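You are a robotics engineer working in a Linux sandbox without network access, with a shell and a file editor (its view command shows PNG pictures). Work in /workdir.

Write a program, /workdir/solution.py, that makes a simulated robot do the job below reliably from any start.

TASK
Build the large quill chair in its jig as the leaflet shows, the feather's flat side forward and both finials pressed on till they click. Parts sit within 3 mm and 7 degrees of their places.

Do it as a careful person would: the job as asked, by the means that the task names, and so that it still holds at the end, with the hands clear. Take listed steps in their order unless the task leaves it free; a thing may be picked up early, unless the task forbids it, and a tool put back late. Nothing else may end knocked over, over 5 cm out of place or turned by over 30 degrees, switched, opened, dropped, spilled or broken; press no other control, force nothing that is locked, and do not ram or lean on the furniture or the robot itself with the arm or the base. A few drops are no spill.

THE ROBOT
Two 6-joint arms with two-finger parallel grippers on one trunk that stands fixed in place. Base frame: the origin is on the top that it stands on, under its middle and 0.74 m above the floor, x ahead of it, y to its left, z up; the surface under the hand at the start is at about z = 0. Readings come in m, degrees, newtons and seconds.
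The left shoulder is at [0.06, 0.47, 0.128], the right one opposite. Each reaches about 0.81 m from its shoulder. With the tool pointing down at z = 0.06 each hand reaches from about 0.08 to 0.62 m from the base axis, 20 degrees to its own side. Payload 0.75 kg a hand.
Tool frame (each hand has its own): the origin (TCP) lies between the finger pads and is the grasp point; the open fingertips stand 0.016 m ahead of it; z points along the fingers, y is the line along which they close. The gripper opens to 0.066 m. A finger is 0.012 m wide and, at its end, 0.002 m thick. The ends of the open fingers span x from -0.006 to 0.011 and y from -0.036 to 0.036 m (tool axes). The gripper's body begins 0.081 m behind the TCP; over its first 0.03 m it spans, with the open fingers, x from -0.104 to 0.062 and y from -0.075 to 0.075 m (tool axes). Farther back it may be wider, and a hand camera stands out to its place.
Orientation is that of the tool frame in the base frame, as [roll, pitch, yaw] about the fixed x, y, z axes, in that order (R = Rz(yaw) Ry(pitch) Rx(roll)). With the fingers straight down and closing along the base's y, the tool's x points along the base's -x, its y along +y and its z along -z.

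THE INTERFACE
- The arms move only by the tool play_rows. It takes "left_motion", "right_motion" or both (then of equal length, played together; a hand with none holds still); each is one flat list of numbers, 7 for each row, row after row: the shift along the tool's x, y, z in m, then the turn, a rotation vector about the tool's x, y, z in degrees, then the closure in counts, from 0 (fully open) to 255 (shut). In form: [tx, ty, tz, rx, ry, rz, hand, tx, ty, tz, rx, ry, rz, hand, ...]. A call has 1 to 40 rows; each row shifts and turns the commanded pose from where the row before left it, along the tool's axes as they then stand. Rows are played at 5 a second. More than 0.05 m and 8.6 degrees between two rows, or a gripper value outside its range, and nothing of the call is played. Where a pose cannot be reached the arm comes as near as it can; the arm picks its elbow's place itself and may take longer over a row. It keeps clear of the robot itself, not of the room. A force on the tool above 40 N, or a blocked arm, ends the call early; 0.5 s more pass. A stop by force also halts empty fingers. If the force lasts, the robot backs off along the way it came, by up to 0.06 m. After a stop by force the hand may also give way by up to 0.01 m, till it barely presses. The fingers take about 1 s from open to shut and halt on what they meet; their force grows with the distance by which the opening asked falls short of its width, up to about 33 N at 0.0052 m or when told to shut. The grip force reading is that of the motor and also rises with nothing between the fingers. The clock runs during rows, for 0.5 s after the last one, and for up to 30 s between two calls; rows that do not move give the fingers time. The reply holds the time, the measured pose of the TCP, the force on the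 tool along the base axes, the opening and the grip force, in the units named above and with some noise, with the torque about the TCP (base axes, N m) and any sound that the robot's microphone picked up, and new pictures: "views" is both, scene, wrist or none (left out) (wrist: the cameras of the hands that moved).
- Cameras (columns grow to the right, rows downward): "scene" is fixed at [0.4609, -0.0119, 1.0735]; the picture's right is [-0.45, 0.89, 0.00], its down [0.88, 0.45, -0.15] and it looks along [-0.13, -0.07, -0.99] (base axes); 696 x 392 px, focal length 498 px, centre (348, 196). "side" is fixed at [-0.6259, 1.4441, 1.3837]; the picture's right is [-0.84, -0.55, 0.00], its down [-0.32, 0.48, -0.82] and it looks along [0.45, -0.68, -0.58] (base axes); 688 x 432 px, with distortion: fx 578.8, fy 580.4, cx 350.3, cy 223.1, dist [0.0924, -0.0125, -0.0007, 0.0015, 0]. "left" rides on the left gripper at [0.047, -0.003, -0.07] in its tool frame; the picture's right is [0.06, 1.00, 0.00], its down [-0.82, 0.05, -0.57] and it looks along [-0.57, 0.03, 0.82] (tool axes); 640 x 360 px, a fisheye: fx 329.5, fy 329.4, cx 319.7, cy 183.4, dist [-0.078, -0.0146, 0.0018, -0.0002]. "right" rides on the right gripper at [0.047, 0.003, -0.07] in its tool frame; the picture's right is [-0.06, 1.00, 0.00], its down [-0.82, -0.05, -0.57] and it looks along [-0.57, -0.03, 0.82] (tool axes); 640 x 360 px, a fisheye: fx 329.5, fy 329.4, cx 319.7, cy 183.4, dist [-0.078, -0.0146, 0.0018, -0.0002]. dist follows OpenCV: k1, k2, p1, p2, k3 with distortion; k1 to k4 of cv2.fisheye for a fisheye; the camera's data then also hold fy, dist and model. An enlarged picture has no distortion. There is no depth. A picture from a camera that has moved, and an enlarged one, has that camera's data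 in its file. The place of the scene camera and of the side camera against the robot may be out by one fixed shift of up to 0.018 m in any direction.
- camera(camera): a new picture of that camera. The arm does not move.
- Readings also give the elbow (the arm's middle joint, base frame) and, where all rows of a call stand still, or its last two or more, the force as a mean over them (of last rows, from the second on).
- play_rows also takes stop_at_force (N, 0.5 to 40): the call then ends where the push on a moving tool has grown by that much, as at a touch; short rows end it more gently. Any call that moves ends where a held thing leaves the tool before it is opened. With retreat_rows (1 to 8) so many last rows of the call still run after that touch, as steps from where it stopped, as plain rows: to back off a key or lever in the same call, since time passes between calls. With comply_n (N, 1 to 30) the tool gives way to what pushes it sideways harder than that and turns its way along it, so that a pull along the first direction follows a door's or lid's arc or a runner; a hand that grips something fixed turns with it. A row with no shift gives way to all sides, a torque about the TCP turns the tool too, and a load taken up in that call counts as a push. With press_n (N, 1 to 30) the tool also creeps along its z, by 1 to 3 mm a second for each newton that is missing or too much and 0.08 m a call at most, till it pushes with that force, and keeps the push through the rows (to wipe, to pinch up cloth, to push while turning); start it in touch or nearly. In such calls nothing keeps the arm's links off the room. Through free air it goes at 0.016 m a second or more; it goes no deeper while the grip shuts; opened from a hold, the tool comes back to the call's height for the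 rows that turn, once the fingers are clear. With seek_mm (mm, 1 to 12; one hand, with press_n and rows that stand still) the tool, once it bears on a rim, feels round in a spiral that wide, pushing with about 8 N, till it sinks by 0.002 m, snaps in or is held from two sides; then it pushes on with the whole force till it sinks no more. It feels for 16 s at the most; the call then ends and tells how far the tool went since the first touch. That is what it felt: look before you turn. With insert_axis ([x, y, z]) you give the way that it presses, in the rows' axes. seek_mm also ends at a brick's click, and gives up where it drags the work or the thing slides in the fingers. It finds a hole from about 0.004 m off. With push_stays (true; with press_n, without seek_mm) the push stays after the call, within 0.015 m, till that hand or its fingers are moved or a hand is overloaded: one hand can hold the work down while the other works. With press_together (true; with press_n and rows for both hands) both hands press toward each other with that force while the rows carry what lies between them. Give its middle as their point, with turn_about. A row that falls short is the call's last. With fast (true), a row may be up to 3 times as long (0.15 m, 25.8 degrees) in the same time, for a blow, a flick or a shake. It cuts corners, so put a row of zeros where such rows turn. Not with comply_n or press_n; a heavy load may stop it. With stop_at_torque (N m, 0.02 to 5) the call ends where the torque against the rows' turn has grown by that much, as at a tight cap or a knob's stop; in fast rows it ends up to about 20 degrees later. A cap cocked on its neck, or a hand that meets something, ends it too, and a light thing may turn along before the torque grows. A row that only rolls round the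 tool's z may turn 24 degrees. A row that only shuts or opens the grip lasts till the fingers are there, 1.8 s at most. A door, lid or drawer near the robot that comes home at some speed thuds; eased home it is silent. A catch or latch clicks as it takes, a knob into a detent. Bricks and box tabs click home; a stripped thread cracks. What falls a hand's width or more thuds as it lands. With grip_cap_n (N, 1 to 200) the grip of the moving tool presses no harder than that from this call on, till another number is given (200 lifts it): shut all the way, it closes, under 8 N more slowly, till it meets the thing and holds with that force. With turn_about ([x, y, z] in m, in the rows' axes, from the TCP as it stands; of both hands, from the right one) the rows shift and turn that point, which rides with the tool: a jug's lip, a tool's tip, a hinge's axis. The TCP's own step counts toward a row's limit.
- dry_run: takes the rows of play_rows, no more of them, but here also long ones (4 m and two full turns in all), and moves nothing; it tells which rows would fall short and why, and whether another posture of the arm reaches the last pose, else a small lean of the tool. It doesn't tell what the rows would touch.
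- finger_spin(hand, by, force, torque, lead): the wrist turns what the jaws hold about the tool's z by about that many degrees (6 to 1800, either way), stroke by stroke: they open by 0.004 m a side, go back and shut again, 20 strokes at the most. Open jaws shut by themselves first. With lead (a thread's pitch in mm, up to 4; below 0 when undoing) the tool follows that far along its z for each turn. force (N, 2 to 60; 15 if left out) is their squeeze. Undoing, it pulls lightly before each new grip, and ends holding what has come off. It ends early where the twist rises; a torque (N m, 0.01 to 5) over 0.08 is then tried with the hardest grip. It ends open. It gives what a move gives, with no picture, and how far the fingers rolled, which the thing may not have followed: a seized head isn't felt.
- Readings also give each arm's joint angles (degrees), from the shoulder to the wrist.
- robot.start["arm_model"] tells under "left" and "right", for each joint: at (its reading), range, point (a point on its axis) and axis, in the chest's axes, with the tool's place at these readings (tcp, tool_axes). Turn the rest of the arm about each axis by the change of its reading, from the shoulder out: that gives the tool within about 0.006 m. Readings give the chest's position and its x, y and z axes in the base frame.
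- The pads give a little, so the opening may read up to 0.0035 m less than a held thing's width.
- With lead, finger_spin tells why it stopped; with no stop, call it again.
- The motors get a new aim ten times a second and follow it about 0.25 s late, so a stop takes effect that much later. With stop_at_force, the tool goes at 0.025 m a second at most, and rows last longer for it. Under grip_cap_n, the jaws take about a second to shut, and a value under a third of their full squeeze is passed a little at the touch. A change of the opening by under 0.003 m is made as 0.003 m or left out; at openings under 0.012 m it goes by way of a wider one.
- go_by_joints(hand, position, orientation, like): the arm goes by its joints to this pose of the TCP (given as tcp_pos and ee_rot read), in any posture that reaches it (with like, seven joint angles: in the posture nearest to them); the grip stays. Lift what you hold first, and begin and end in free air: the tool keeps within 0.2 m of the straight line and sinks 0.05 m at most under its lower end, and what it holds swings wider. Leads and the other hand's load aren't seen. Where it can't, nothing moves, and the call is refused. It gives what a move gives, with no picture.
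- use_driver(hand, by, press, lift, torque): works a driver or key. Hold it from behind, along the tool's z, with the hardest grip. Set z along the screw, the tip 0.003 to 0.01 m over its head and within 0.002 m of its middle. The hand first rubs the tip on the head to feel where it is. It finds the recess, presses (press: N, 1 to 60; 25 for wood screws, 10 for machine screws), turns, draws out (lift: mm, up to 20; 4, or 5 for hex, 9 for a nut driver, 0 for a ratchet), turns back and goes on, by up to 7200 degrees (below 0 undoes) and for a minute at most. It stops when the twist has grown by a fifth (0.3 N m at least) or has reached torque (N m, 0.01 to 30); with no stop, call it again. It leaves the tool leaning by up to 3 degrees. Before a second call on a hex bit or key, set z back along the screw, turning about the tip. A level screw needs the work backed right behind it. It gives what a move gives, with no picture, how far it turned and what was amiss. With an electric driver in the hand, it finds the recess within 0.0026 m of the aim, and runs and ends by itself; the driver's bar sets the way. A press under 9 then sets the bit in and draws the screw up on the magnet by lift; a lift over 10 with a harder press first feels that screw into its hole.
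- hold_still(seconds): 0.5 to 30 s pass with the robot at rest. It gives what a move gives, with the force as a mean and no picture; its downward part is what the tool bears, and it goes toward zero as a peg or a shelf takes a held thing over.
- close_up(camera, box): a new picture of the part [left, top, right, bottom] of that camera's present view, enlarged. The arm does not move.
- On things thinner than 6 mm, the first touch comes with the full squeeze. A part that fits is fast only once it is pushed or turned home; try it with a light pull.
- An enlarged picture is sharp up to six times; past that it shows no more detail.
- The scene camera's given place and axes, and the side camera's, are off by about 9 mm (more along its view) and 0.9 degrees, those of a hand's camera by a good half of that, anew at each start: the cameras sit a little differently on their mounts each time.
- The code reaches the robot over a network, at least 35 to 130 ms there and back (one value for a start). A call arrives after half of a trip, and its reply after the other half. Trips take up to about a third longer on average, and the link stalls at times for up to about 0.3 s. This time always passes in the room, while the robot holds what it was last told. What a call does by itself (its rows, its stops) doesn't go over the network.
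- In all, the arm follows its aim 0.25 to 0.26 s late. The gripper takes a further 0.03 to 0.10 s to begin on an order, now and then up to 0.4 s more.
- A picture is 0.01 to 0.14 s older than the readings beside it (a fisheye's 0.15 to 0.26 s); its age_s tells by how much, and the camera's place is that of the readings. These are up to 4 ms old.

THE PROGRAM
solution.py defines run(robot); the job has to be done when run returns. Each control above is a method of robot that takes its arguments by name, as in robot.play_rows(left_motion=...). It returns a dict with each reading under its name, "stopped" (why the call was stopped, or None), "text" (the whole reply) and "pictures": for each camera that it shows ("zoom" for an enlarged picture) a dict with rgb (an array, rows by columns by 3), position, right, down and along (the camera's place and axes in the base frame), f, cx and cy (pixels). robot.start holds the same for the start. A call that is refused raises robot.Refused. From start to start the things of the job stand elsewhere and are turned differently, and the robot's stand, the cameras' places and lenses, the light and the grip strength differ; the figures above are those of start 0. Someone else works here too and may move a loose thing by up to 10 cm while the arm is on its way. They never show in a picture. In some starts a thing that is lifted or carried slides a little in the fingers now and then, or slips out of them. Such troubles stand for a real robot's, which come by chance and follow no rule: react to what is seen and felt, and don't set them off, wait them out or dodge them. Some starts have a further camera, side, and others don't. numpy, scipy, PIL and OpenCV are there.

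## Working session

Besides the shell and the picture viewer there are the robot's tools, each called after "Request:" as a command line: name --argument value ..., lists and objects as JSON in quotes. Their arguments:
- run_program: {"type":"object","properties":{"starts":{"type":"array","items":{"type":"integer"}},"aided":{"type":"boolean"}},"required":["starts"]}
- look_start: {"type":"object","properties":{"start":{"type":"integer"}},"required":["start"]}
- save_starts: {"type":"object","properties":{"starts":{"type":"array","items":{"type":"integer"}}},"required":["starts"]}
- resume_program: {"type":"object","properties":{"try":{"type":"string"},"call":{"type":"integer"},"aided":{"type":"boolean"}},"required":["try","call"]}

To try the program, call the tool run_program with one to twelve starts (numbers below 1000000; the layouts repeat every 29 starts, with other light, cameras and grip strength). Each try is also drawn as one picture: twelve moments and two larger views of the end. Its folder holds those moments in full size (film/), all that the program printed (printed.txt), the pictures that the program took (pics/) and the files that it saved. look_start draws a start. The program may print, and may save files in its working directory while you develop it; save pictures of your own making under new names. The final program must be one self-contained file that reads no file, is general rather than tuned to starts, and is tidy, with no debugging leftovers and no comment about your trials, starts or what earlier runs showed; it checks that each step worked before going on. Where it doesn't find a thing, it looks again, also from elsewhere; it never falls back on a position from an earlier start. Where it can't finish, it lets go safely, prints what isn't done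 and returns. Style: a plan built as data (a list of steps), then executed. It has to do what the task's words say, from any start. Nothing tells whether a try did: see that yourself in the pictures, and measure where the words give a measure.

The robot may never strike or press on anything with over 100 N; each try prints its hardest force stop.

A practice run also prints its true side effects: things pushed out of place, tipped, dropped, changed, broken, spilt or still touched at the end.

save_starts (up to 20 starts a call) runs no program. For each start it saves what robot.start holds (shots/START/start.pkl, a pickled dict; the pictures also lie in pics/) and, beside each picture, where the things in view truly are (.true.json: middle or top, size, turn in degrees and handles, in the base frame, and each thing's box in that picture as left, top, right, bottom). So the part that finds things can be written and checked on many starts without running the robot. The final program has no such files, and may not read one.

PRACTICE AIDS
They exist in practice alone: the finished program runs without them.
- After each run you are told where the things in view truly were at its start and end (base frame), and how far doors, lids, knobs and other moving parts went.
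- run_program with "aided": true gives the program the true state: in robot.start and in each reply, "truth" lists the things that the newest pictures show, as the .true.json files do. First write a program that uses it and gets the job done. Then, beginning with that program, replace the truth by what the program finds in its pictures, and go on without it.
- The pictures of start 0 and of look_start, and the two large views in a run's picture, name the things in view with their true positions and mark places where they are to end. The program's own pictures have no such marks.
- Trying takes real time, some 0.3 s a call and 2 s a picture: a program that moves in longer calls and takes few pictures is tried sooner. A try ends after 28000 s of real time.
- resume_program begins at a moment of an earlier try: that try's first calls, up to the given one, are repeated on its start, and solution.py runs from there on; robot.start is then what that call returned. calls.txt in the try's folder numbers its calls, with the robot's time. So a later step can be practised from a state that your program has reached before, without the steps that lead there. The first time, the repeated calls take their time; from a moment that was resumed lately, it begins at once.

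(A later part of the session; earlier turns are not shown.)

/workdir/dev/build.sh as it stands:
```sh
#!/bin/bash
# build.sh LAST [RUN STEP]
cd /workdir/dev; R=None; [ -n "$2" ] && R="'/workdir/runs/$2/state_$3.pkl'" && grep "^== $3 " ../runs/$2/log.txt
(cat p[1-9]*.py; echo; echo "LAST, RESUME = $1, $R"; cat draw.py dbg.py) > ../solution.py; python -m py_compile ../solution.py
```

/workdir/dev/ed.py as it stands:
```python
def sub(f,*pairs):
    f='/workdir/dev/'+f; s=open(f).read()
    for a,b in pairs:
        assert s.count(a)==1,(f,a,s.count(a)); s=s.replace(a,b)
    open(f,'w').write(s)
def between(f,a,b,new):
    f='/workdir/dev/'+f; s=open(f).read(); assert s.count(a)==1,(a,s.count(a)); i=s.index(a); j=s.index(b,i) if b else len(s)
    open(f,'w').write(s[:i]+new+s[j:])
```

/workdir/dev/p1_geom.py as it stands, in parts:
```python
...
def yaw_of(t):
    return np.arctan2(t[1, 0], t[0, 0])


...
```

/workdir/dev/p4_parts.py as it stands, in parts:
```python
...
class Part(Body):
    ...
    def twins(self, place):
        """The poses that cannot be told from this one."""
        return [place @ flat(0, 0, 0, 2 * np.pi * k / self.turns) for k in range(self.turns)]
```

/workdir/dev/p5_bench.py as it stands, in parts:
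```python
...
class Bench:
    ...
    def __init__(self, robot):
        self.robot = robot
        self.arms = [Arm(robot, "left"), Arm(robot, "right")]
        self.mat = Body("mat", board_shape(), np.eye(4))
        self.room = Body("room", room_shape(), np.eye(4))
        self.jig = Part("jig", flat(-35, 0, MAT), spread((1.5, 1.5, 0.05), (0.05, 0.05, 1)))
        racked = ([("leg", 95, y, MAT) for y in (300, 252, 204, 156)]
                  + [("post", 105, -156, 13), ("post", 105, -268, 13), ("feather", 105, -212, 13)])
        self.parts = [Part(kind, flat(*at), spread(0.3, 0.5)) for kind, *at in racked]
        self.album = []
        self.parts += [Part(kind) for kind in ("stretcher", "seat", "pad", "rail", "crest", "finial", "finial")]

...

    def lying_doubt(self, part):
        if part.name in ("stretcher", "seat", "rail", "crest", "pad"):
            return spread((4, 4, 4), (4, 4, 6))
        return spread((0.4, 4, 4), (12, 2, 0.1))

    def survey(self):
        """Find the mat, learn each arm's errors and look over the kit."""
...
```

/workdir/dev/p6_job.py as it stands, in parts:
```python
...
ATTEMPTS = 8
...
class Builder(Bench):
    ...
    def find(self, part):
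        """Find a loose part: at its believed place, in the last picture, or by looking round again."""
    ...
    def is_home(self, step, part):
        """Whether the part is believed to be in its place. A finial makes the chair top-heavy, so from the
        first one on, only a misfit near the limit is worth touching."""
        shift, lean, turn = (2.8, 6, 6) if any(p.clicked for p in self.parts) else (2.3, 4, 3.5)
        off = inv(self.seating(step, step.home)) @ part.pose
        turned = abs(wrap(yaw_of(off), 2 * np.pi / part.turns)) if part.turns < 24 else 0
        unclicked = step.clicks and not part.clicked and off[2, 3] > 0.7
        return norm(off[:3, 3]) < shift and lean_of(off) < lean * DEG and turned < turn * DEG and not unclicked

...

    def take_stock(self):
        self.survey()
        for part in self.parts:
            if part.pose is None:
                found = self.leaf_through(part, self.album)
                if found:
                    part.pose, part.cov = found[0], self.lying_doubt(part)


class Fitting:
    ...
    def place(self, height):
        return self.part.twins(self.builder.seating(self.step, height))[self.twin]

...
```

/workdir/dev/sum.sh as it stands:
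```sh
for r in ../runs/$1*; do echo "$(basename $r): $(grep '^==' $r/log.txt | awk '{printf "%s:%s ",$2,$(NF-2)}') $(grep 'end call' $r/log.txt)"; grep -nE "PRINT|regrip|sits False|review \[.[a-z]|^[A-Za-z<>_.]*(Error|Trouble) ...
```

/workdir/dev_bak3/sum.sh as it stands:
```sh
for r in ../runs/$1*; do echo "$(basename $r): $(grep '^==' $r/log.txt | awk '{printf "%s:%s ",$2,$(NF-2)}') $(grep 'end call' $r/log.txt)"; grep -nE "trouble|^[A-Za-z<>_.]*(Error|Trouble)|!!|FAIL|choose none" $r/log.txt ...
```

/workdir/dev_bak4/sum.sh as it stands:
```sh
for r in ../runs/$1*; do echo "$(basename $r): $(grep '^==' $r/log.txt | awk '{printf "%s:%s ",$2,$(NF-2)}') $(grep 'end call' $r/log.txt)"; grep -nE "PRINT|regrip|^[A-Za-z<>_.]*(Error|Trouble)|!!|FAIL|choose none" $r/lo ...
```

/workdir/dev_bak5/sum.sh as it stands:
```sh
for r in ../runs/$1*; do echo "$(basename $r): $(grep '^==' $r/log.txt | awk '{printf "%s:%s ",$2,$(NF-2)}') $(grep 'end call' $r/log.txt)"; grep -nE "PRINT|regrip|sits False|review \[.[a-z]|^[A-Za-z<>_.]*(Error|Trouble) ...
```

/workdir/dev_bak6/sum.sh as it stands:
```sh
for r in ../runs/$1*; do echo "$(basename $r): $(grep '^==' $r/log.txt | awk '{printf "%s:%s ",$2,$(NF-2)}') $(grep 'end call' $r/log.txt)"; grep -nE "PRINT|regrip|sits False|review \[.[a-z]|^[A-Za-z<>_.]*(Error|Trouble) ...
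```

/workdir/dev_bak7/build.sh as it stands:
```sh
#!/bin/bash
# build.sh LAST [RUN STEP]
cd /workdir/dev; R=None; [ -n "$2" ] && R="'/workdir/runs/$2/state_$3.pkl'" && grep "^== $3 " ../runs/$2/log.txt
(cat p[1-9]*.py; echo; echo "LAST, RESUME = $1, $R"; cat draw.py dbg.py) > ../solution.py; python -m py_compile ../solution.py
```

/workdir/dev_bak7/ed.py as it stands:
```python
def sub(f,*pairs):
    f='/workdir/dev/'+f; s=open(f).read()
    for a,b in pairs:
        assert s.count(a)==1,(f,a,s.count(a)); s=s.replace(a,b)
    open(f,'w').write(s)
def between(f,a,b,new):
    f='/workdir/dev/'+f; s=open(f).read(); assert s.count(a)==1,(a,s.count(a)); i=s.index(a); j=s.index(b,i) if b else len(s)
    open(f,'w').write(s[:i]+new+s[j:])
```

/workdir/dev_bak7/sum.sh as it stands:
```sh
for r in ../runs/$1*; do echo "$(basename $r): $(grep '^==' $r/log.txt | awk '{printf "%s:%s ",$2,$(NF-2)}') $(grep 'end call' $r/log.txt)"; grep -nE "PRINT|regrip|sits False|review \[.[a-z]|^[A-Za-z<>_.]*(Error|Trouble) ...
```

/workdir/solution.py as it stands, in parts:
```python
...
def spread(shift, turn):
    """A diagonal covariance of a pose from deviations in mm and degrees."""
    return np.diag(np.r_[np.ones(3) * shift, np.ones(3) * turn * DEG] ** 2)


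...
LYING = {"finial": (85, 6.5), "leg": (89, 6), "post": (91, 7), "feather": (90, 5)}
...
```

View /workdir/runs/055_start534029/film.png

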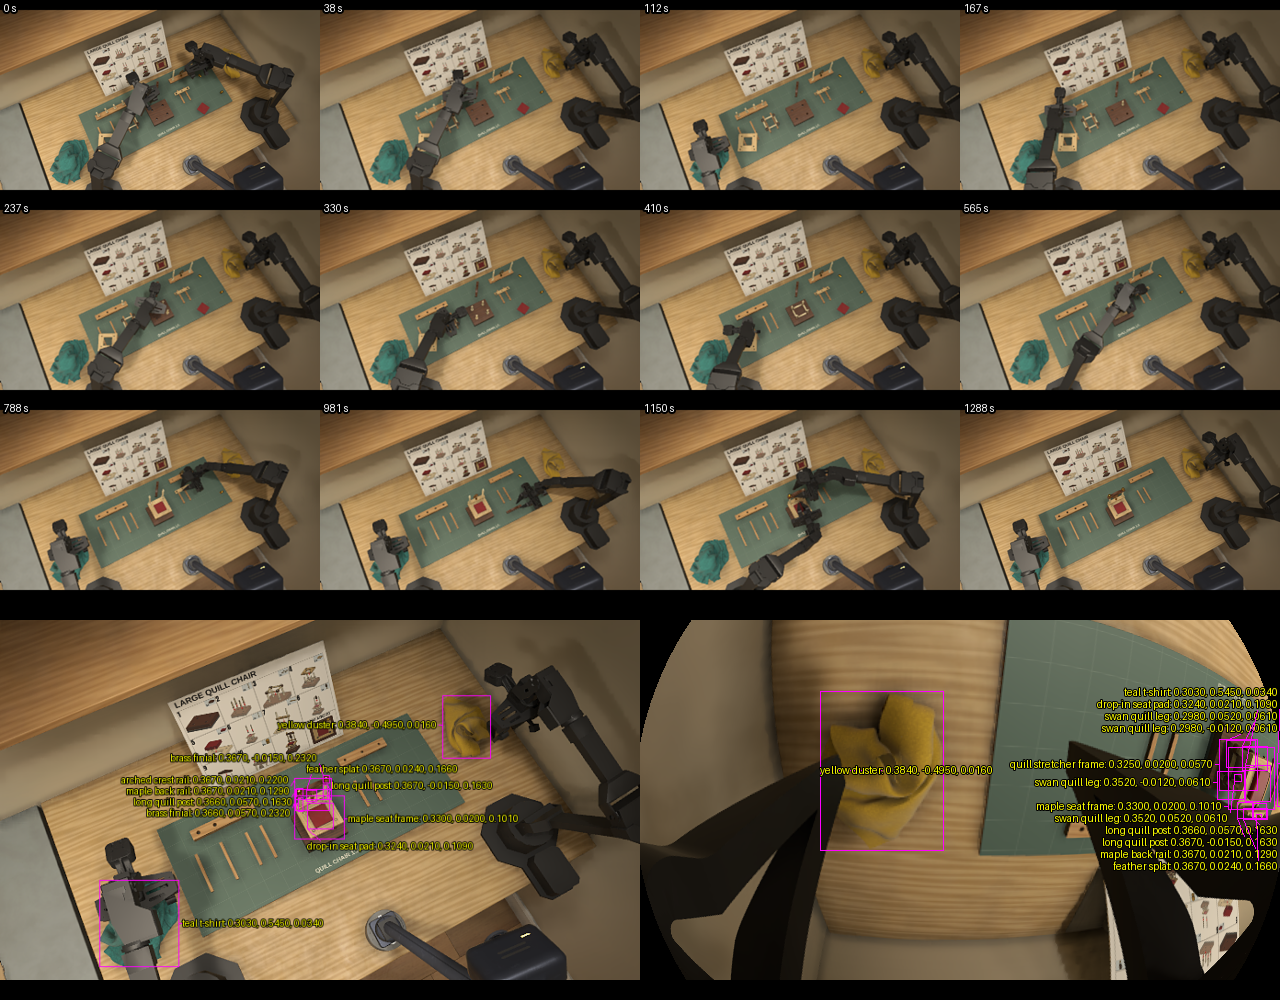

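```bash
cd /workdir/dev; sed -n '288,330p;368,440p' ../runs/055_start502099/log.txt | grep -v "look#" | cut -c1-165 | grep -vE "^    (rear|front|stretcher|seat|pad|left|right|back)"
```

```text
    grip 23 width 23.50
   meas grab feather 0.72/217 d [ 0.  -0.1 -0.1  0.1  0.2 -0.1] at [ 105.  -212.1   13.2] ax [ 0.1 -0. ] yaw 0.6 v68 
    creep  [-16.2  -3.5   9.1] -> [1.4 1.  3.6] turn [ 0.2 -0.3 -0. ] Fz 0
    creep  [-11.7   0.8  12.3] -> [-0.1  0.4  1.5] turn [-0.  -0.1 -0.2] Fz 2
    grip 0 width 8.40
   meas grab feather 0.66/121 d [ 0.2  0.  -0.   0.2  0.4 -0. ] at [ 105.2 -211.4   13.2] ax [ 0.5 -0.6] yaw 0.4 v69 
    creep  [-0.6  1.3 13. ] -> [1.4 0.7 3.6] turn [ 0.2 -0.1 -0.1] Fz 0
   meas check_hold feather 0.81/155 d [-0.  -0.   0.1  0.   0.2 -0. ] at [  7.3   1.1 152. ] ax [ 0.2 -0.4] yaw -1.0 v70 
    creep  [ 0.8  0.8 13.1] -> [ 0.2 -0.2 -1.1] turn [ 0.   0.1 -0.1] Fz -0
    press (5,) [ 0.2 -0.2  5.4] -> [-3.6 -2.4 -7.6] turn [ 0.2  1.6 -0.8] Fz 1
    creep  [-3.6 -2.4 -2.1] -> [-0.1 -0.5  0.7] turn [ 0.2  0.  -0. ] Fz -0
    grip 23.40 width 23.50
    creep  [ 28.8  -0.4 -19.9] -> [ 0.1 -0.2 -3.9] turn [-0.4  0.2 -0. ] Fz -2
    grip 66 width 66.10
   meas sits feather 0.76/177 d [ 0.  -0.2  0.3 -0.2  0.3 -8.4] at [  7.2  -0.1 125.1] ax [0.3 0.2] yaw -8.6 v71 
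  sits False [ 0.  -0.2  0.3 -0.2  0.3 -8.4] sd 0.4
== 10 feather call 373 t 746 cpu 169
   meas sits feather 0.74/178 d [ 0.1 -0.1  0.1 -0.5  0.5 -8.3] at [  7.4  -0.  124.8] ax [0.5 0.5] yaw -8.3 v72 
  sits False [ 0.1 -0.1  0.1 -0.5  0.5 -8.3] sd 0.4
    grip 23 width 23.50
   meas grab feather 0.71/248 d [-0.1 -0.2  0.2  0.5 -0.5 -0.3] at [  7.3  -0.2 125. ] ax [-0.  0.] yaw -8.7 v73 
   meas grab feather 0.71/248 d [-0.  -0.   0.  -0.  -0.  -0.2] at [  7.3  -0.2 125. ] ax [-0.  0.] yaw -8.9 v74 
    creep  [-14.1  -0.7  10.4] -> [1.1 0.8 0.2] turn [ 0.2  0.2 -0.1] Fz -1
    creep  [-12.    0.6   8.9] -> [ 0.5 -0.2  2.9] turn [ 0.2 -0.2 -0. ] Fz 1
    creep  [ 0.5 -0.2  2.9] -> [ 0.2  0.1 -0.9] turn [-0.3  0.1  0. ] Fz -2
    grip 0 width 8.70
   meas grab feather 0.68/120 d [-0.   0.  -0.1  0.   0.1 -0.1] at [  7.3   0.2 124.8] ax [ 0.1 -0.1] yaw -9.1 v75 
  did regrip
    creep  [-0.2 -0.  -2.1] -> [-0.6 -0.4 -1.8] turn [-0.2 -0.1 -0. ] Fz -2
    grip 17.70 width 17.60
    creep  [ 28.3   4.9 -20. ] -> [-0.9  0.3 -2.3] turn [-0.4  0.2  0.1] Fz -2
    grip 66 width 66.10
   meas sits feather 0.75/179 d [ 0.1 -0.1 -0.2 -0.7  0.7 -2. ] at [  7.2  -0.1 124.5] ax [0.7 0.7] yaw -1.6 v76 
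  sits True [ 0.1 -0.1 -0.2 -0.7  0.7 -2. ] sd 0.5
== 11 crest call 395 t 783 cpu 175
   meas sits feather 0.76/178 d [ 0.   0.   0.1  0.1 -0.  -5.8] at [  6.5   0.2 124.7] ax [-0.  -0.1] yaw -5.6 v86 
  sits False [ 0.   0.   0.1  0.1 -0.  -5.8] sd 0.4
== 99 review ['feather'] call 447 t 887 cpu 188
    crest [ 1.4  0.9 -0.3  0.2 -1.   0.4] 276/313 False
== 10 feather call 447 t 887 cpu 189
   meas sits feather 0.75/175 d [ 0.  -0.   0.1 -0.1  0.1 -5.8] at [  6.4   0.2 124.7] ax [0.1 0.1] yaw -5.6 v87 
  sits False [ 0.  -0.   0.1 -0.1  0.1 -5.8] sd 0.4
    grip 23 width 23.20
   meas grab feather 0.72/221 d [ 0.  -0.1  0.   0.1  0.1 -0.3] at [  6.5   0.  124.7] ax [ 0.2 -0. ] yaw -5.8 v88 
    creep  [-16.   -4.9  10.3] -> [ 0.1 -2.3 -1.2] turn [-0.4  0.4 -0. ] Fz -2
    creep  [-12.9  -3.2   7.6] -> [1.1 0.3 1.4] turn [0.1 0.  0.1] Fz -1
    grip 0 width 8.70
   meas grab feather 0.51/123 d [ 0.1  0.  -0.   1.   0.7 -0.1] at [  6.5   0.8 124.7] ax [ 0.9 -1.6] yaw -6.0 v89 
  did regrip
    creep  [-0.2  0.6 -1.7] -> [-0.   1.5 -1.2] turn [ 0.1  0.  -0.1] Fz -1
    grip 17.70 width 17.60
    creep  [ 28.5   4.9 -19.7] -> [-0.   1.9 -2.2] turn [-0.1  0.1  0.1] Fz 0
    grip 66 width 66.10
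   meas sits feather 0.76/177 d [-0.1  0.1  0.1 -0.4  0.2 -4.4] at [  6.4   1.1 124.7] ax [0.2 0.4] yaw -3.9 v90 
  sits False [-0.1  0.1  0.1 -0.4  0.2 -4.4] sd 0.4
== 10 feather call 468 t 922 cpu 194
   meas sits feather 0.76/175 d [-0.1  0.1  0.1 -0.5  0.4 -4.2] at [  6.5   1.3 124.7] ax [0.4 0.5] yaw -3.7 v91 
  sits False [-0.1  0.1  0.1 -0.5  0.4 -4.2] sd 0.5
    grip 23 width 22.70
   meas grab feather 0.75/233 d [-0.  -0.1  0.1  0.6 -0.3 -0.5] at [  6.4   1.2 124.8] ax [ 0.1 -0. ] yaw -4.2 v92 
    creep  [-14.2  -4.1   6.6] -> [-0.1 -0.9 -0.3] turn [-0.2  0.4  0.1] Fz -1
    creep  [-13.1  -2.2   8.4] -> [-0.5 -0.7  0.7] turn [ 0.   0.1 -0. ] Fz -2
    grip 0 width 8.70
   meas grab feather 0.65/126 d [ 0.1 -0.1  0.1 -0.1 -0.3 -0. ] at [  6.6   1.3 124.8] ax [-0.2 -0.1] yaw -4.3 v93 
  did regrip
    creep  [-0.4 -0.3 -1.8] -> [ 1.4  1.6 -1.8] turn [-0.3 -0.1 -0. ] Fz -0
    grip 17.70 width 17.60
    creep  [ 28.1   5.1 -20.2] -> [-0.6  1.9 -2.3] turn [-0.1  0.1 -0. ] Fz -0
    grip 66 width 66.10
   meas sits feather 0.76/178 d [-0.2  0.1  0.2 -0.3  0.2 -4.8] at [  6.5   1.3 124.8] ax [0.2 0.3] yaw -4.6 v94 
  sits False [-0.2  0.1  0.2 -0.3  0.2 -4.8] sd 0.4
== 10 feather call 489 t 955 cpu 199
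   meas sits feather 0.74/176 d [-0.2  0.1  0.2 -0.4  0.2 -4.8] at [  6.6   1.4 124.7] ax [0.2 0.4] yaw -4.5 v95 
  sits False [-0.2  0.1  0.2 -0.4  0.2 -4.8] sd 0.4
    grip 23 width 22.70
   meas grab feather 0.69/234 d [-0.1  0.1  0.   0.3 -0.1 -0.3] at [  6.5   1.5 124.7] ax [0.1 0. ] yaw -4.8 v96 
   meas grab feather 0.69/234 d [ 0.   0.  -0.   0.   0.  -0.2] at [  6.5   1.5 124.7] ax [0.1 0. ] yaw -5.0 v97 
    creep  [-12.2  -3.4   9.6] -> [-0.1  0.1 -0.2] turn [-0.1  0.1 -0.1] Fz -1
    creep  [-13.1  -1.    8.5] -> [-0.4 -1.   1.9] turn [0.2 0.2 0.1] Fz -2
    creep  [-0.4 -1.   1.9] -> [ 0.1 -0.9  0.7] turn [-0.1 -0.   0.1] Fz -3
    grip 0 width 8.70
   meas grab feather 0.67/118 d [ 0.1 -0.   0.   0.  -0.1  0. ] at [  6.6   1.3 124.8] ax [ 0.  -0.3] yaw -5.0 v98 
  did regrip
    creep  [-0.5 -0.2 -1.7] -> [ 1.1  2.3 -1.9] turn [-0.2  0.1  0.1] Fz 1
    grip 23.70 width 23.50
```

```bash
cd /workdir/runs; for d in 04[4-9]_* 05[05]_*; do [ -f $d/log.txt ] || continue; echo -n "$d: "; awk '/^== 10/{f=1} /^== 11/{printf "| "} /^== 12/{printf "|| "} /did regrip/{if(f) printf "R "} /grip (1[0-9]|2[0-9]|3[0-9])\.[0-9]+ width/{g=$2} /meas sits feather/{for(i=1;i<=NF;i++) if($i=="yaw") printf "%s(%d) ", $(i+1), g}' $d/log.txt | cut -c1-200; echo; done | grep -v "^$"
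```

```text
044_start116026: -5.3(30) -5.3(30) R 0.4(23) | | || 38.0(35) -11.4(35) 19.7(35) 
044_start29009: -0.4(23) | || 
044_start58013: 0.0(17) | || -1.7(35) 18.3(35) -6.9(35) 
044_start87015: 0.3(30) | || 
045_start116026: 
046_start116026: || || 
047_start118953: 2.5(30) | || 3.0(35) 3.1(35) R -5.6(30) -5.7(30) R -34.0(23) -3.5(23) -12.6(23) 
047_start150865: -0.3(30) | || 7.3(35) 7.3(35) R -1.9(30) 
047_start182797: -0.8(30) | || -35.2(22) 1.0(22) -26.7(22) 
047_start214728: -0.1(30) | || 
048_start150865: || 
049_start246650: -3.0(30) | -2.9(34) || -2.6(35) 
049_start278580: 1.0(30) | 0.9(34) || 1.0(35) 
049_start310514: 1.0(30) | 1.0(30) | 0.9(34) || 1.0(35) 
049_start342446: -4.9(23) -4.9(23) R -0.7(23) | -5.3(34) -5.4(34) R -0.4(17) -0.4(17) || -0.7(35) 
050_start374377: -4.6(23) -4.9(23) R 0.5(23) | -0.4(34) || || R -0.6(35) -0.8(22) R -1.3(35) 
050_start406307: -4.1(30) -4.3(30) R -2.7(17) | -2.6(34) || -2.8(34) || -2.3(35) || -2.6(21) || -2.8(12) || -2.4(35) || -2.5(12) || -2.5(12) || -2.0(12) 
050_start438238: -24.8(30) -24.9(30) R -3.5(30) -3.3(30) R -0.4(23) | -1.4(34) || -1.7(35) 
050_start470168: 0.6(30) | 1.4(34) || 0.6(35) 
055_start502099: -8.6(23) -8.3(23) R -1.6(17) | -5.6(30) -5.6(30) R -3.9(17) -3.7(17) R -4.6(17) -4.5(17) R 0.2(23) 0.0(23) || -0.1(35) 
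055_start534029: -1.2(30) | -1.3(34) || -0.8(35) 
055_start565960: -2.0(30) | -1.9(34) || -2.0(35) 
055_start597891: -1.5(30) | -0.2(34) || -0.4(35) 
```

```bash
cd /workdir/dev; cat > e.py <<'EOF'
from ed import *
sub('p6_job.py',
("""        \"\"\"Whether the part is believed to be in its place. A finial makes the chair top-heavy, so from the
        first one on, only a misfit near the limit is worth touching.\"\"\"
        shift, lean, turn = (2.8, 6, 6) if any(p.clicked for p in self.parts) else (2.3, 4, 3.5)
""","""        \"\"\"Whether the part is believed to be in its place. Only a misfit near the limit is worth touching once
        a finial makes the chair top-heavy, or after several tries.\"\"\"
        lenient = part.tries > ATTEMPTS / 2 or any(p.clicked for p in self.parts)
        shift, lean, turn = (2.8, 6, 6) if lenient else (2.3, 4, 3.5)
"""),
("""    def take_stock(self):
        self.survey()
""","""    def take_stock(self):
        \"\"\"Look for the loose parts, and for the jig if no picture has shown it in the middle of the mat.\"\"\"
        unseen = self.jig.cov
        self.survey()
        if self.jig.cov is unseen:
            self.jig.pose = None
            self.find(self.jig)
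"""))
sub('p5_bench.py',
("""    def lying_doubt(self, part):
        if part.name in ("stretcher", "seat", "rail", "crest", "pad"):
            return spread((4, 4, 4), (4, 4, 6))
        return spread((0.4, 4, 4), (12, 2, 0.1))
""","""    def lying_doubt(self, part):
        if part is self.jig:
            return spread((4, 4, 0.05), (0.05, 0.05, 6))
        return spread((0.4, 4, 4), (12, 2, 0.1)) if part.name in LYING else spread((4, 4, 4), (4, 4, 6))
"""))
EOF
python e.py; ./build.sh 0; sed -i 's/flat(-35, 0, MAT), spread((1.5/flat(-75, 38, MAT, 0.4), spread((1.5/' ../solution.py; grep -n 'flat(-75' ../solution.py
```

```text
1021:        self.jig = Part("jig", flat(-75, 38, MAT, 0.4), spread((1.5, 1.5, 0.05), (0.05, 0.05, 1)))
```

Request:
run_program --starts '[7]'

```text
start 7: the program ran to its end; ended at 278 s after 103 calls; force stops 0; side effects: none; picture: runs/056_start7/film.png
truly, at the start (base frame, m): swan quill leg middle [0.455, 0.32, 0.054], turned -90.0 degrees; swan quill leg middle [0.455, 0.272, 0.054], turned -90.0 degrees; swan quill leg middle [0.455, 0.224, 0.054], turned -90.0 degrees; swan quill leg middle [0.455, 0.176, 0.054], turned -90.0 degrees; quill stretcher frame middle [0.35, 0.185, 0.023], turned -90.0 degrees; maple seat frame middle [0.265, 0.347, 0.02], turned 165.0 degrees; long quill post middle [0.465, -0.136, 0.08], turned -90.0 degrees; long quill post middle [0.465, -0.248, 0.08], turned -90.0 degrees; maple back rail middle [0.38, -0.15, 0.023], turned -90.0 degrees; feather splat middle [0.465, -0.189, 0.055], turned -90.0 degrees; arched crest rail middle [0.486, -0.014, 0.02], turned -56.0 degrees; drop-in seat pad middle [0.453, -0.322, 0.019], turned -96.0 degrees; brass finial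 middle [0.3, -0.351, 0.017], turned 89.0 degrees; brass finial middle [0.549, -0.249, 0.007], turned 0.0 degrees; weighted chair jig middle [0.325, 0.02, 0.023], turned -90.0 degrees; chair job board middle [0.36, 0.02, 0.014], turned -90.0 degrees
truly, at the end (base frame, m): swan quill leg middle [0.352, -0.012, 0.062], turned -136.0 degrees; swan quill leg middle [0.455, 0.272, 0.054], turned -90.0 degrees; swan quill leg middle [0.455, 0.224, 0.054], turned -90.0 degrees; swan quill leg middle [0.455, 0.176, 0.054], turned -90.0 degrees; quill stretcher frame middle [0.35, 0.185, 0.023], turned -90.0 degrees; maple seat frame middle [0.265, 0.347, 0.02], turned 165.0 degrees; long quill post middle [0.465, -0.136, 0.08], turned -90.0 degrees; long quill post middle [0.465, -0.248, 0.08], turned -90.0 degrees; maple back rail middle [0.38, -0.15, 0.023], turned -90.0 degrees; feather splat middle [0.465, -0.189, 0.055], turned -90.0 degrees; arched crest rail middle [0.486, -0.014, 0.02], turned -56.0 degrees; drop-in seat pad middle [0.453, -0.322, 0.019], turned -96.0 degrees; brass finial middle [0.3, -0.351, 0.017], turned 89.0 degrees; brass finial middle [0.549, -0.249, 0.007], turned 0.0 degrees; weighted chair jig middle [0.325, 0.02, 0.023], turned -90.0 degrees; chair job board middle [0.36, 0.02, 0.014], turned -90.0 degrees
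```

```bash
cd /workdir/dev; cut -c1-170 ../runs/056_start7/log.txt | head -60
```

```text
  look#14 l FAIL  806/1308 d [-0.6  0.2  0.5] jig:0.1 v1
  look#22 l FAIL  514/832 d [-0.1  0.3  0.2] jig:0.0 v2
  look#24 l FAIL  748/1318 d [-0.   1.  -0.2] jig:0.0 v3
  look#26 l FAIL  806/1299 d [-15.9 -18.3  94.4] jig:0.1 v4
  look#26 l FAIL  515/827 d [ 60.8 -83.7  72.3] jig:0.0 v5
  look#26 l FAIL  749/1319 d [  1.1  23.8 -24.3] jig:0.0 v6
  look#41 r ok  816/979 d [ 0.5 -0.3  0.2] 
  look#48 l ok  456/661 d [0.  0.1 0.1] 
  look#50 l ok  635/739 d [-0.2  0.7  0.2] 
  look#52 l ok  499/753 d [-0.2  0.8  0.5] 
  look#54 l ok  761/1220 d [-0.1  0.8  0.3] 
  look#56 l ok  954/1226 d [0.2 0.6 0.3] 
  look#59 r ok  719/839 d [-0.   0.2 -0.2] 
  look#61 r ok  816/935 d [-0.1  0.3 -0.2] 
  look#63 r ok  507/548 d [-0.3  0.1 -0.1] 
  look#65 r ok  405/498 d [-0.2  0.2 -0.2] 
  look#67 r ok  460/641 d [0.1 0.1 0. ] 
  look#69 r ok  799/1190 d [-0.   0.9  0. ] 
  look#71 r ok  816/973 d [-0.4  0.  -0.1] 
  look#75 l ok  1038/1357 d [-0.3  0.8  0.5] 
   meas inspect jig 0.77/707 d [ 0.   0.7 -0.   0.  -0.  -0. ] at [-35.  -0.  10.] ax [-0.  -0.1] yaw 180.0 v7 
   meas inspect jig 0.78/705 d [ 0.  0. -0. -0.  0. -0.] at [-35.   -0.2   9.8] ax [0.2 0.1] yaw -0.1 v8 
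== 0 rear right leg call 75 t 197 cpu 146
 choose left [-0.  0. 56.] head -15 lean 20 q [-23.   8. 113.   4.  39. -11.] -> head -60 lean 20 q [-59.  32.  73.  -0.  55.   1.] short 0.00 cost 0.44 opening 22 1s
    grip 22 width 22.40
  look#79 l ok  978/1045 d [-0.1  0.4  0.3] 
   meas grab leg 0.86/309 d [-0.  -0.1 -0.1  0.1  0.2  0. ] at [ 95.1 300.   10. ] ax [ 0.1 -0.1] yaw 0.0 v9 
    creep  [-6.9  2.5 19.1] -> [-0.3  0.   0.1] turn [-0.   0.1  0. ] Fz -0
    creep  [-5.6  1.4 14.7] -> [1.2 0.3 0.7] turn [-0.1 -0.1  0.1] Fz -1
    grip 0 width 7.80
  look#85 l ok T 726/836 d [0.  0.5 0.2] 
   meas grab leg 0.77/286 d [-0.1 -0.6  0.1 -0.6  0.3  0. ] at [ 95.2 300.4  10.1] ax [0.4 0.5] yaw 0.1 v10 
    creep  [0.3 0.3 7.1] -> [ 0.4 -2.1  2.8] turn [-0.3 -0.1 -0. ] Fz 3
  look#90 l ok  814/997 d [-0.3  1.   0.3] 
   meas check_hold leg 0.88/231 d [ 0.4  0.3  0.1  0.3 -0.5 -0. ] at [ -7.3 -33.3  54. ] ax [-0.8  0.4] yaw -45.1 v11 
    creep  [ 1.  -2.  13.2] -> [0.5 2.5 1.1] turn [0.3 0.1 0.2] Fz -2
    creep  [0.5 2.5 1.1] -> [ 0.8 -0.3 -0.3] turn [-0.1 -0.1 -0.1] Fz -1
    press (5,) [ 0.8 -0.3  6.2] -> [-1.5  2.6 -5.9] turn [ 0.7  0.4 -0. ] Fz 1
  look#95 l ok T 572/678 d [-0.5  0.5 -0.1] 
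   meas check_hold leg 0.84/252 d [ 3.2 -0.3 -0.2 -0.2 -2.9 -0. ] at [ -8.3 -31.5  28. ] ax [-1.   1.5] yaw -45.0 v12 
    press (4,) [ 0.1  0.2 10.3] -> [ 0.6 -0.2 -0.1] turn [ 0.  -0.1  0.1] Fz 3
  look#98 l ok T 574/685 d [-0.6  0.7 -0.1] 
   meas check_hold leg 0.79/211 d [-0.  -0.   0.1 -0.  -0.1  0. ] at [ -7.9 -31.7  17.7] ax [-0.2  0.2] yaw -45.0 v13 
    grip 29.80 width 29.70
    creep  [  5.5  -9.1 -33.4] -> [ 0.7  0.9 -7.1] turn [0.5 0.2 0.2] Fz -2
  look#103 l ok  1251/1476 d [-0.4  0.5 -0.1] 
   meas sits leg 0.84/313 d [ 0.2  0.1 -0.   0.3  0.2  0. ] at [ -7.8 -31.9  17.8] ax [ 0.2 -0.3] yaw 0.0 v14 
  sits True [ 0.2  0.1 -0.   0.3  0.2  0. ] sd 1.5
== 1 front right leg call 103 t 278 cpu 152
end call 103 t 277.80 cpu 152.09
```

```bash
cd /workdir/dev; cat > e.py <<'EOF'
from ed import *
sub('p6_job.py',
("""            self.find(self.jig)
""","""            self.find(self.jig)
            self.jig.pose = min(self.jig.twins(self.jig.pose), key=lambda place: abs(yaw_of(place)))
"""))
EOF
python e.py; awk 'length>120 {print FILENAME": "FNR}' p[1-7]*.py; python lint.py; ./build.sh 99
```

```text
unused arg put_back step
unused arg set_down step
unused arg open_up step
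unused attrs {'__doc__'}
```

Request:
run_program --starts '[629821,640008,688041,700048]'

```text
start 629821: the program ran to its end; ended at 1125 s after 542 calls; force stops 0; side effects: none; picture: runs/057_start629821/film.png
truly, at the start (base frame, m): swan quill leg middle [0.455, 0.32, 0.054], turned -90.0 degrees; swan quill leg middle [0.455, 0.272, 0.054], turned -90.0 degrees; swan quill leg middle [0.455, 0.224, 0.054], turned -90.0 degrees; swan quill leg middle [0.455, 0.176, 0.054], turned -90.0 degrees; quill stretcher frame middle [0.35, 0.185, 0.023], turned -90.0 degrees; maple seat frame middle [0.29, 0.378, 0.02], turned -169.0 degrees; long quill post middle [0.465, -0.136, 0.08], turned -90.0 degrees; long quill post middle [0.465, -0.248, 0.08], turned -90.0 degrees; maple back rail middle [0.38, -0.15, 0.023], turned -90.0 degrees; feather splat middle [0.465, -0.189, 0.055], turned -90.0 degrees; arched crest rail middle [0.435, 0.016, 0.02], turned 54.0 degrees; drop-in seat pad middle [0.499, -0.345, 0.019], turned -110.0 degrees; brass finial middle [0.51, -0.23, 0.017], turned -154.0 degrees; brass finial middle [0.296, -0.363, 0.017], turned 107.0 degrees; weighted chair jig middle [0.325, 0.02, 0.023], turned -90.0 degrees; chair job board middle [0.36, 0.02, 0.014], turned -90.0 degrees
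truly, at the end (base frame, m): swan quill leg middle [0.351, -0.011, 0.061], turned -139.0 degrees; swan quill leg middle [0.297, -0.011, 0.061], turned -121.0 degrees; swan quill leg middle [0.352, 0.053, 0.061], turned -121.0 degrees; swan quill leg middle [0.298, 0.053, 0.061], turned -101.0 degrees; quill stretcher frame middle [0.324, 0.021, 0.057], turned -91.0 degrees; maple seat frame middle [0.329, 0.021, 0.101], turned -91.0 degrees; long quill post middle [0.367, 0.057, 0.163], turned -7.0 degrees; long quill post middle [0.366, -0.015, 0.163], turned -57.0 degrees; maple back rail middle [0.366, 0.021, 0.129], turned -91.0 degrees; feather splat middle [0.367, 0.024, 0.166], turned -95.0 degrees; arched crest rail middle [0.366, 0.021, 0.22], turned 89.0 degrees; drop-in seat pad middle [0.324, 0.022, 0.109], turned -91.0 degrees; brass finial middle [0.366, -0.015, 0.232], turned -128.0 degrees; brass finial middle [0.367, 0.057, 0.232], turned -117.0 degrees; teal t-shirt middle [0.304, 0.545, 0.034], its own corners (two of the hem, then the upper outer ends) [[0.373, 0.545, 0.002], [0.316, 0.545, 0.001], [0.275, 0.639, 0.001], [0.363, 0.463, 0.005]], the middle of its top edge [0.213, 0.55, 0.002], 21% lying open; yellow duster middle [0.384, -0.495, 0.016], its own corners [[0.398, -0.523, 0.001], [0.309, -0.489, 0.001], [0.391, -0.546, 0.021], [0.52, -0.53, 0.001]], 28% lying open
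The chair is built.

start 640008: the program ran to its end; ended at 1005 s after 490 calls; force stops 0; side effects: none; picture: runs/057_start640008/film.png
truly, at the start (base frame, m): swan quill leg middle [0.455, 0.32, 0.054], turned -90.0 degrees; swan quill leg middle [0.455, 0.272, 0.054], turned -90.0 degrees; swan quill leg middle [0.455, 0.224, 0.054], turned -90.0 degrees; swan quill leg middle [0.455, 0.176, 0.054], turned -90.0 degrees; quill stretcher frame middle [0.35, 0.185, 0.023], turned -90.0 degrees; maple seat frame middle [0.264, 0.347, 0.02], turned 165.0 degrees; long quill post middle [0.465, -0.136, 0.08], turned -90.0 degrees; long quill post middle [0.465, -0.248, 0.08], turned -90.0 degrees; maple back rail middle [0.38, -0.15, 0.023], turned -90.0 degrees; feather splat middle [0.465, -0.189, 0.055], turned -90.0 degrees; arched crest rail middle [0.486, -0.014, 0.02], turned -56.0 degrees; drop-in seat pad middle [0.453, -0.322, 0.019], turned -96.0 degrees; brass finial middle [0.3, -0.351, 0.017], turned 89.0 degrees; brass finial middle [0.549, -0.248, 0.007], turned 0.0 degrees; weighted chair jig middle [0.325, 0.02, 0.023], turned -90.0 degrees; chair job board middle [0.36, 0.02, 0.014], turned -90.0 degrees
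truly, at the end (base frame, m): swan quill leg middle [0.336, -0.012, 0.062], turned -123.0 degrees; swan quill leg middle [0.282, -0.01, 0.062], turned -117.0 degrees; swan quill leg middle [0.336, 0.052, 0.062], turned -104.0 degrees; swan quill leg middle [0.283, 0.053, 0.062], turned -112.0 degrees; quill stretcher frame middle [0.309, 0.021, 0.058], turned -91.0 degrees; maple seat frame middle [0.363, 0.042, 0.054], turned -92.0 degrees; long quill post middle [0.447, 0.101, 0.016], turned -87.0 degrees; long quill post middle [0.456, 0.029, 0.016], turned -85.0 degrees; maple back rail middle [0.42, 0.062, 0.018], turned -81.0 degrees; feather splat middle [0.457, 0.077, 0.014], turned -71.0 degrees; arched crest rail middle [0.478, -0.019, 0.02], turned -49.0 degrees; drop-in seat pad middle [0.368, 0.043, 0.061], turned 88.0 degrees; brass finial middle [0.3, -0.351, 0.017], turned 89.0 degrees; brass finial middle [0.549, -0.248, 0.007], turned 0.0 degrees; teal t-shirt middle [0.303, 0.545, 0.034], its own corners (two of the hem, then the upper outer ends) [[0.372, 0.545, 0.002], [0.316, 0.545, 0.001], [0.275, 0.639, 0.001], [0.362, 0.463, 0.005]], the middle of its top edge [0.212, 0.55, 0.002], 21% lying open; yellow duster middle [0.384, -0.495, 0.016], its own corners [[0.398, -0.522, 0.001], [0.309, -0.489, 0.001], [0.392, -0.546, 0.021], [0.52, -0.53, 0.001]], 28% lying open
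crest: the fingers close to 0 mm on the crest
Stopped: the chair has come apart.
Not done: seat, pad, left post, right post, back rail, feather, crest, first finial, second finial.

start 688041: the program ran to its end; ended at 1335 s after 638 calls; force stops 0; side effects: none; picture: runs/057_start688041/film.png
truly, at the start (base frame, m): swan quill leg middle [0.455, 0.32, 0.054], turned -90.0 degrees; swan quill leg middle [0.455, 0.272, 0.054], turned -90.0 degrees; swan quill leg middle [0.455, 0.224, 0.054], turned -90.0 degrees; swan quill leg middle [0.455, 0.176, 0.054], turned -90.0 degrees; quill stretcher frame middle [0.35, 0.185, 0.023], turned -90.0 degrees; maple seat frame middle [0.367, 0.345, 0.023], turned -80.0 degrees; long quill post middle [0.465, -0.136, 0.08], turned -90.0 degrees; long quill post middle [0.465, -0.248, 0.08], turned -90.0 degrees; maple back rail middle [0.38, -0.15, 0.023], turned -90.0 degrees; feather splat middle [0.465, -0.189, 0.055], turned -90.0 degrees; arched crest rail middle [0.33, -0.15, 0.028], turned -90.0 degrees; drop-in seat pad middle [0.431, -0.302, 0.019], turned -15.0 degrees; brass finial middle [0.519, -0.25, 0.017], turned -134.0 degrees; brass finial middle [0.328, -0.425, 0.007], turned 119.0 degrees; weighted chair jig middle [0.325, 0.02, 0.023], turned -90.0 degrees; chair job board middle [0.36, 0.02, 0.014], turned -90.0 degrees
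truly, at the end (base frame, m): swan quill leg middle [0.352, -0.012, 0.061], turned -140.0 degrees; swan quill leg middle [0.298, -0.011, 0.061], turned -121.0 degrees; swan quill leg middle [0.352, 0.053, 0.061], turned -121.0 degrees; swan quill leg middle [0.298, 0.053, 0.061], turned -119.0 degrees; quill stretcher frame middle [0.325, 0.021, 0.057], turned -90.0 degrees; maple seat frame middle [0.33, 0.021, 0.101], turned -90.0 degrees; long quill post middle [0.366, 0.057, 0.163], turned -28.0 degrees; long quill post middle [0.367, -0.015, 0.163], turned -15.0 degrees; maple back rail middle [0.367, 0.021, 0.129], turned -89.0 degrees; feather splat middle [0.367, 0.024, 0.166], turned -92.0 degrees; arched crest rail middle [0.367, 0.021, 0.22], turned -89.0 degrees; drop-in seat pad middle [0.324, 0.021, 0.109], turned 90.0 degrees; brass finial middle [0.366, 0.057, 0.232], turned 123.0 degrees; brass finial middle [0.367, -0.015, 0.232], turned -76.0 degrees; teal t-shirt middle [0.304, 0.545, 0.034], its own corners (two of the hem, then the upper outer ends) [[0.373, 0.545, 0.002], [0.316, 0.545, 0.001], [0.275, 0.639, 0.001], [0.363, 0.463, 0.005]], the middle of its top edge [0.213, 0.55, 0.002], 21% lying open; yellow duster middle [0.384, -0.495, 0.016], its own corners [[0.398, -0.523, 0.001], [0.309, -0.489, 0.001], [0.391, -0.546, 0.021], [0.52, -0.53, 0.001]], 28% lying open
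The chair is built.

start 700048: the program ran to its end; ended at 1322 s after 620 calls; force stops 0; side effects: none; picture: runs/057_start700048/film.png
truly, at the start (base frame, m): swan quill leg middle [0.455, 0.32, 0.054], turned -90.0 degrees; swan quill leg middle [0.455, 0.272, 0.054], turned -90.0 degrees; swan quill leg middle [0.455, 0.224, 0.054], turned -90.0 degrees; swan quill leg middle [0.455, 0.176, 0.054], turned -90.0 degrees; quill stretcher frame middle [0.35, 0.185, 0.023], turned -90.0 degrees; maple seat frame middle [0.357, 0.369, 0.021], turned 126.0 degrees; long quill post middle [0.465, -0.136, 0.08], turned -90.0 degrees; long quill post middle [0.465, -0.248, 0.08], turned -90.0 degrees; maple back rail middle [0.38, -0.15, 0.023], turned -90.0 degrees; feather splat middle [0.465, -0.189, 0.055], turned -90.0 degrees; arched crest rail middle [0.33, -0.15, 0.028], turned -90.0 degrees; drop-in seat pad middle [0.275, -0.259, 0.019], turned -46.0 degrees; brass finial middle [0.304, -0.376, 0.017], turned -66.0 degrees; brass finial middle [0.387, -0.391, 0.007], turned -152.0 degrees; weighted chair jig middle [0.325, 0.02, 0.023], turned -90.0 degrees; chair job board middle [0.36, 0.02, 0.014], turned -90.0 degrees
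truly, at the end (base frame, m): swan quill leg middle [0.351, -0.012, 0.061], turned -139.0 degrees; swan quill leg middle [0.297, -0.011, 0.061], turned -117.0 degrees; swan quill leg middle [0.351, 0.053, 0.061], turned -118.0 degrees; swan quill leg middle [0.297, 0.053, 0.061], turned -119.0 degrees; quill stretcher frame middle [0.324, 0.021, 0.057], turned -90.0 degrees; maple seat frame middle [0.329, 0.021, 0.101], turned -90.0 degrees; long quill post middle [0.366, 0.056, 0.163], turned -32.0 degrees; long quill post middle [0.366, -0.016, 0.163], turned -60.0 degrees; maple back rail middle [0.367, 0.02, 0.129], turned -90.0 degrees; feather splat middle [0.367, 0.023, 0.166], turned -90.0 degrees; arched crest rail middle [0.366, 0.02, 0.22], turned -90.0 degrees; drop-in seat pad middle [0.324, 0.021, 0.109], turned 0.0 degrees; brass finial middle [0.366, 0.056, 0.232], turned -116.0 degrees; brass finial middle [0.366, -0.016, 0.232], turned -109.0 degrees; teal t-shirt middle [0.304, 0.545, 0.034], its own corners (two of the hem, then the upper outer ends) [[0.373, 0.545, 0.002], [0.316, 0.545, 0.001], [0.275, 0.639, 0.001], [0.363, 0.463, 0.005]], the middle of its top edge [0.213, 0.55, 0.002], 21% lying open; yellow duster middle [0.384, -0.495, 0.016], its own corners [[0.398, -0.523, 0.001], [0.309, -0.489, 0.001], [0.391, -0.546, 0.021], [0.52, -0.53, 0.001]], 28% lying open
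stretcher: the left arm fell short: stopped in row 5 (left hand): the held thing left the tool; the commanded pose is now the measured one
The chair is built.
```

```bash
cd /workdir/dev; bash sum.sh 057 6; awk '/^== 11/{f=1} f' ../runs/057_start640008/log.txt | head -40 | cut -c1-200
```

```text
057_start629821: 0:80 1:162 2:214 3:261 4:308 5:384 6:451 7:508 8:557 9:608 10:693 11:763 99:856 12:856 13:968 99:1117  end call 542 t 1124.70 cpu 230.68
408:   !! None snap
457:   !! None snap
486:PRINT The chair is built.
057_start640008: 0:80 1:160 2:212 3:259 4:306 5:381 6:443 7:505 8:556 9:607 10:676 10:742 10:779 11:827  end call 490 t 1004.70 cpu 236.27
301:  sits False [ 0.2  0.1  0.3 -0.   0.1  3.8] sd 0.4
305:  sits False [ 0.2  0.1  0.3 -0.   0.1  3.7] sd 0.4
314:  did regrip
321:  sits False [ -0.    0.    0.3  -0.3  -0.2 -11.1] sd 0.5
325:  sits False [ -0.1   0.1   0.3  -0.2  -0.1 -11.1] sd 0.5
335:  did regrip
057_start688041: 0:80 1:164 2:218 3:269 4:317 5:391 6:449 7:512 8:564 9:612 10:687 10:750 11:799 99:897 12:897 13:1046 99:1327  end call 638 t 1334.70 cpu 256.30
304:  sits False [ 0.2  0.2 -0.1  0.2  0.1 -4.6] sd 0.5
308:  sits False [ 0.1  0.2 -0.1  0.3  0.2 -4.4] sd 0.5
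318:  did regrip
382:  look#447 r FAIL  124/281 d [ 0.3  0.1 -0.5] finial:0.0 v86
383:  look#449 r FAIL  124/289 d [ 0.4  0.1 -0.6] finial:0.0 v87
389:  look#456 r FAIL T 64/225 d [-0.3  0.1  0.1] finial:0.1 v89
057_start700048: 0:82 1:163 2:213 3:261 4:312 99:371 4:371 5:513 6:581 7:652 8:703 9:751 10:829 11:892 99:991 12:992 13:1136 99:1314  end call 620 t 1321.60 cpu 263.02
118:   !! stopped in row 5 (left hand): the held thing left the tool; the commanded pose is now the measured one None
119:PRINT stretcher: the left arm fell short: stopped in row 5 (left hand): the held thing left the tool; the commanded pose is now the measured one
444:   !! None snap
500:   !! None snap
529:PRINT The chair is built.
== 11 crest call 408 t 827 cpu 193
    grip 66 width 66.00
  look#413 r ok  648/768 d [ 0.3 -0.3  0.3] jig:0.4 
   meas inspect crest 0.87/308 d [ 0.5  0.4 -0.8  0.6  0.   0.2] at [126.3 -33.4   9.4] ax [-0.5 -1. ] yaw 34.6 v81 
   meas inspect crest 0.86/305 d [-0.1 -0.   0.1 -0.   0.1 -0. ] at [126.3 -33.4   9.4] ax [-0.4 -1. ] yaw 34.6 v82 
 choose left [ 0.   1.5 11.2] head -55 lean 19 q [-50.  56.  39.  -1.  65.   6.] -> head -89 lean 20 q [-53.  29.  50. -12.  85.  35.] short 0.00 cost 8.79 opening 27 10s
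    grip 27 width 26.90
  look#418 l ok  240/259 d [ 0.6  0.2 -0. ] 
   meas grab crest 0.86/417 d [-0.5 -0.6  0.4 -0.9  0.8 -0.4] at [126.3 -34.2   9.8] ax [-0.3  0.3] yaw 34.2 v83 
    creep  [-9.2  6.6 18.3] -> [10.4  2.6 16.6] turn [-1.5 -1.   0.8] Fz 8
    creep  [10.4  2.6 32.1] -> [17.9  7.2 28.8] turn [-2.1 -1.7  1.6] Fz 15
    creep  [17.9  7.2 28.8] -> [25.9 14.  25.5] turn [-2.1 -1.7  2.6] Fz 18
    creep  [25.9 14.  25.5] -> [30.3 21.4 21. ] turn [-1.6 -1.3  3.4] Fz 18
    creep  [30.3 21.4 21. ] -> [24.  21.2 -1.1] turn [ 0.8 -1.1  2.3] Fz 14
    grip 0 width 0.00
PRINT crest: the fingers close to 0 mm on the crest
    grip 12.00 width 11.10
    creep  [ 10.6  -6.3 -32.7] -> [ -8.6   1.8 -32. ] turn [ 2.1  2.  -0. ] Fz 1
  did open_up
  did open_up
    grip 66 width 65.70
  look#432 l ok  1795/4264 d [ 0.9 -0.5 -0.4] jig:0.3 leg:0.2 leg:0.4 post:0.1 post:0.1 feather:0.1 stretcher:0.3 seat:0.2 rail:0.2 crest:0.3 
  look#437 r ok  1967/4496 d [ 0.1  0.1 -0.2] jig:0.4 leg:0.1 leg:0.4 post:0.1 post:0.1 feather:0.1 stretcher:0.3 seat:0.3 pad:0.3 rail:0.2 crest:0.4 
  look#441 l ok  1053/2441 d [ 1.2 -0.1 -0.2] post:0.1 post:0.1 seat:0.4 pad:0.5 rail:0.1 crest:0.2 
   meas sits feather 0.19/148 d [ 0.   0.  -5.7 -0.4  0.5 -9.6] at [  6.7   0.7 119. ] ax [0.5 0.4] yaw -8.7 v84 
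  look#444 l ok  976/2325 d [ 1.  -0.2 -0.3] post:0.2 post:0.0 seat:0.3 pad:0.0 rail:0.3 crest:0.4 
   meas sits feather 0.33/162 d [  0.    0.   -3.8  -1.5   0.1 -27. ] at [  6.7   0.7 120.9] ax [0.4 1.4] yaw -26.0 v85 
  look#447 l FAIL  1009/2477 d [ 1.  -0.2 -0.3] post:0.1 post:0.1 seat:0.4 pad:0.1 rail:0.1 crest:0.2 v86
  look#449 l ok  1011/2472 d [ 1.4 -0.6  0.2] post:0.1 post:0.0 seat:0.3 pad:0.2 rail:0.1 crest:0.2 
   meas sits feather 0.09/166 d [-0.   0.  -0.1  0.  -0.1  2. ] at [  6.7   0.7 124.6] ax [-0.1 -0. ] yaw 3.0 v87 
  sits False UNSEEN sd 0.8
  look#452 l FAIL  810/2322 d [ 1.  -0.3 -0.3] leg:0.0 post:0.1 post:0.1 stretcher:0.1 seat:0.2 pad:0.3 crest:0.2 v88
  look#454 l FAIL  819/2339 d [ 0.9 -0.  -0.4] leg:0.1 post:0.1 post:0.1 stretcher:0.1 seat:0.2 pad:0.2 crest:0.2 v89
   meas sits rail 0.48/363 d [ 0.1  0.  30.1  0.  -0.8 -0.7] at [  7.    0.6 155. ] ax [-0.8 -0.1] yaw 0.1 v90 
  sits False [ 0.1  0.  30.1  0.  -0.8 -0.7] sd 0.4
  look#458 r ok  1096/2560 d [0.1 0.3 0.1] jig:0.2 leg:0.1 post:0.1 stretcher:0.3 seat:0.2 pad:0.3 rail:0.1 crest:0.3 
   meas sits post 0.17/251 d [-0.   0.1 -4.  -0.   0.4  0. ] at [  7.7 -35.2  92.8] ax [0.4 0. ] yaw 1.3 v91 
  look#461 r ok  1061/2244 d [ 0.1  0.1 -0.3] jig:0.2 post:0.1 seat:0.1 pad:0.3 rail:0.1 crest:0.3 
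   meas sits post 0.20/250 d [ 0.  -0.  -3.6 -0.5 -0.4  0. ] at [  7.8 -35.4  93.2] ax [-0.4  0.5] yaw 1.3 v92 
  look#464 r ok  1253/2589 d [ 0.3 -0.3 -0.1] jig:0.1 leg:0.4 leg:0.3 post:0.1 stretcher:0.3 seat:0.3 rail:0.2 crest:0.3 
```

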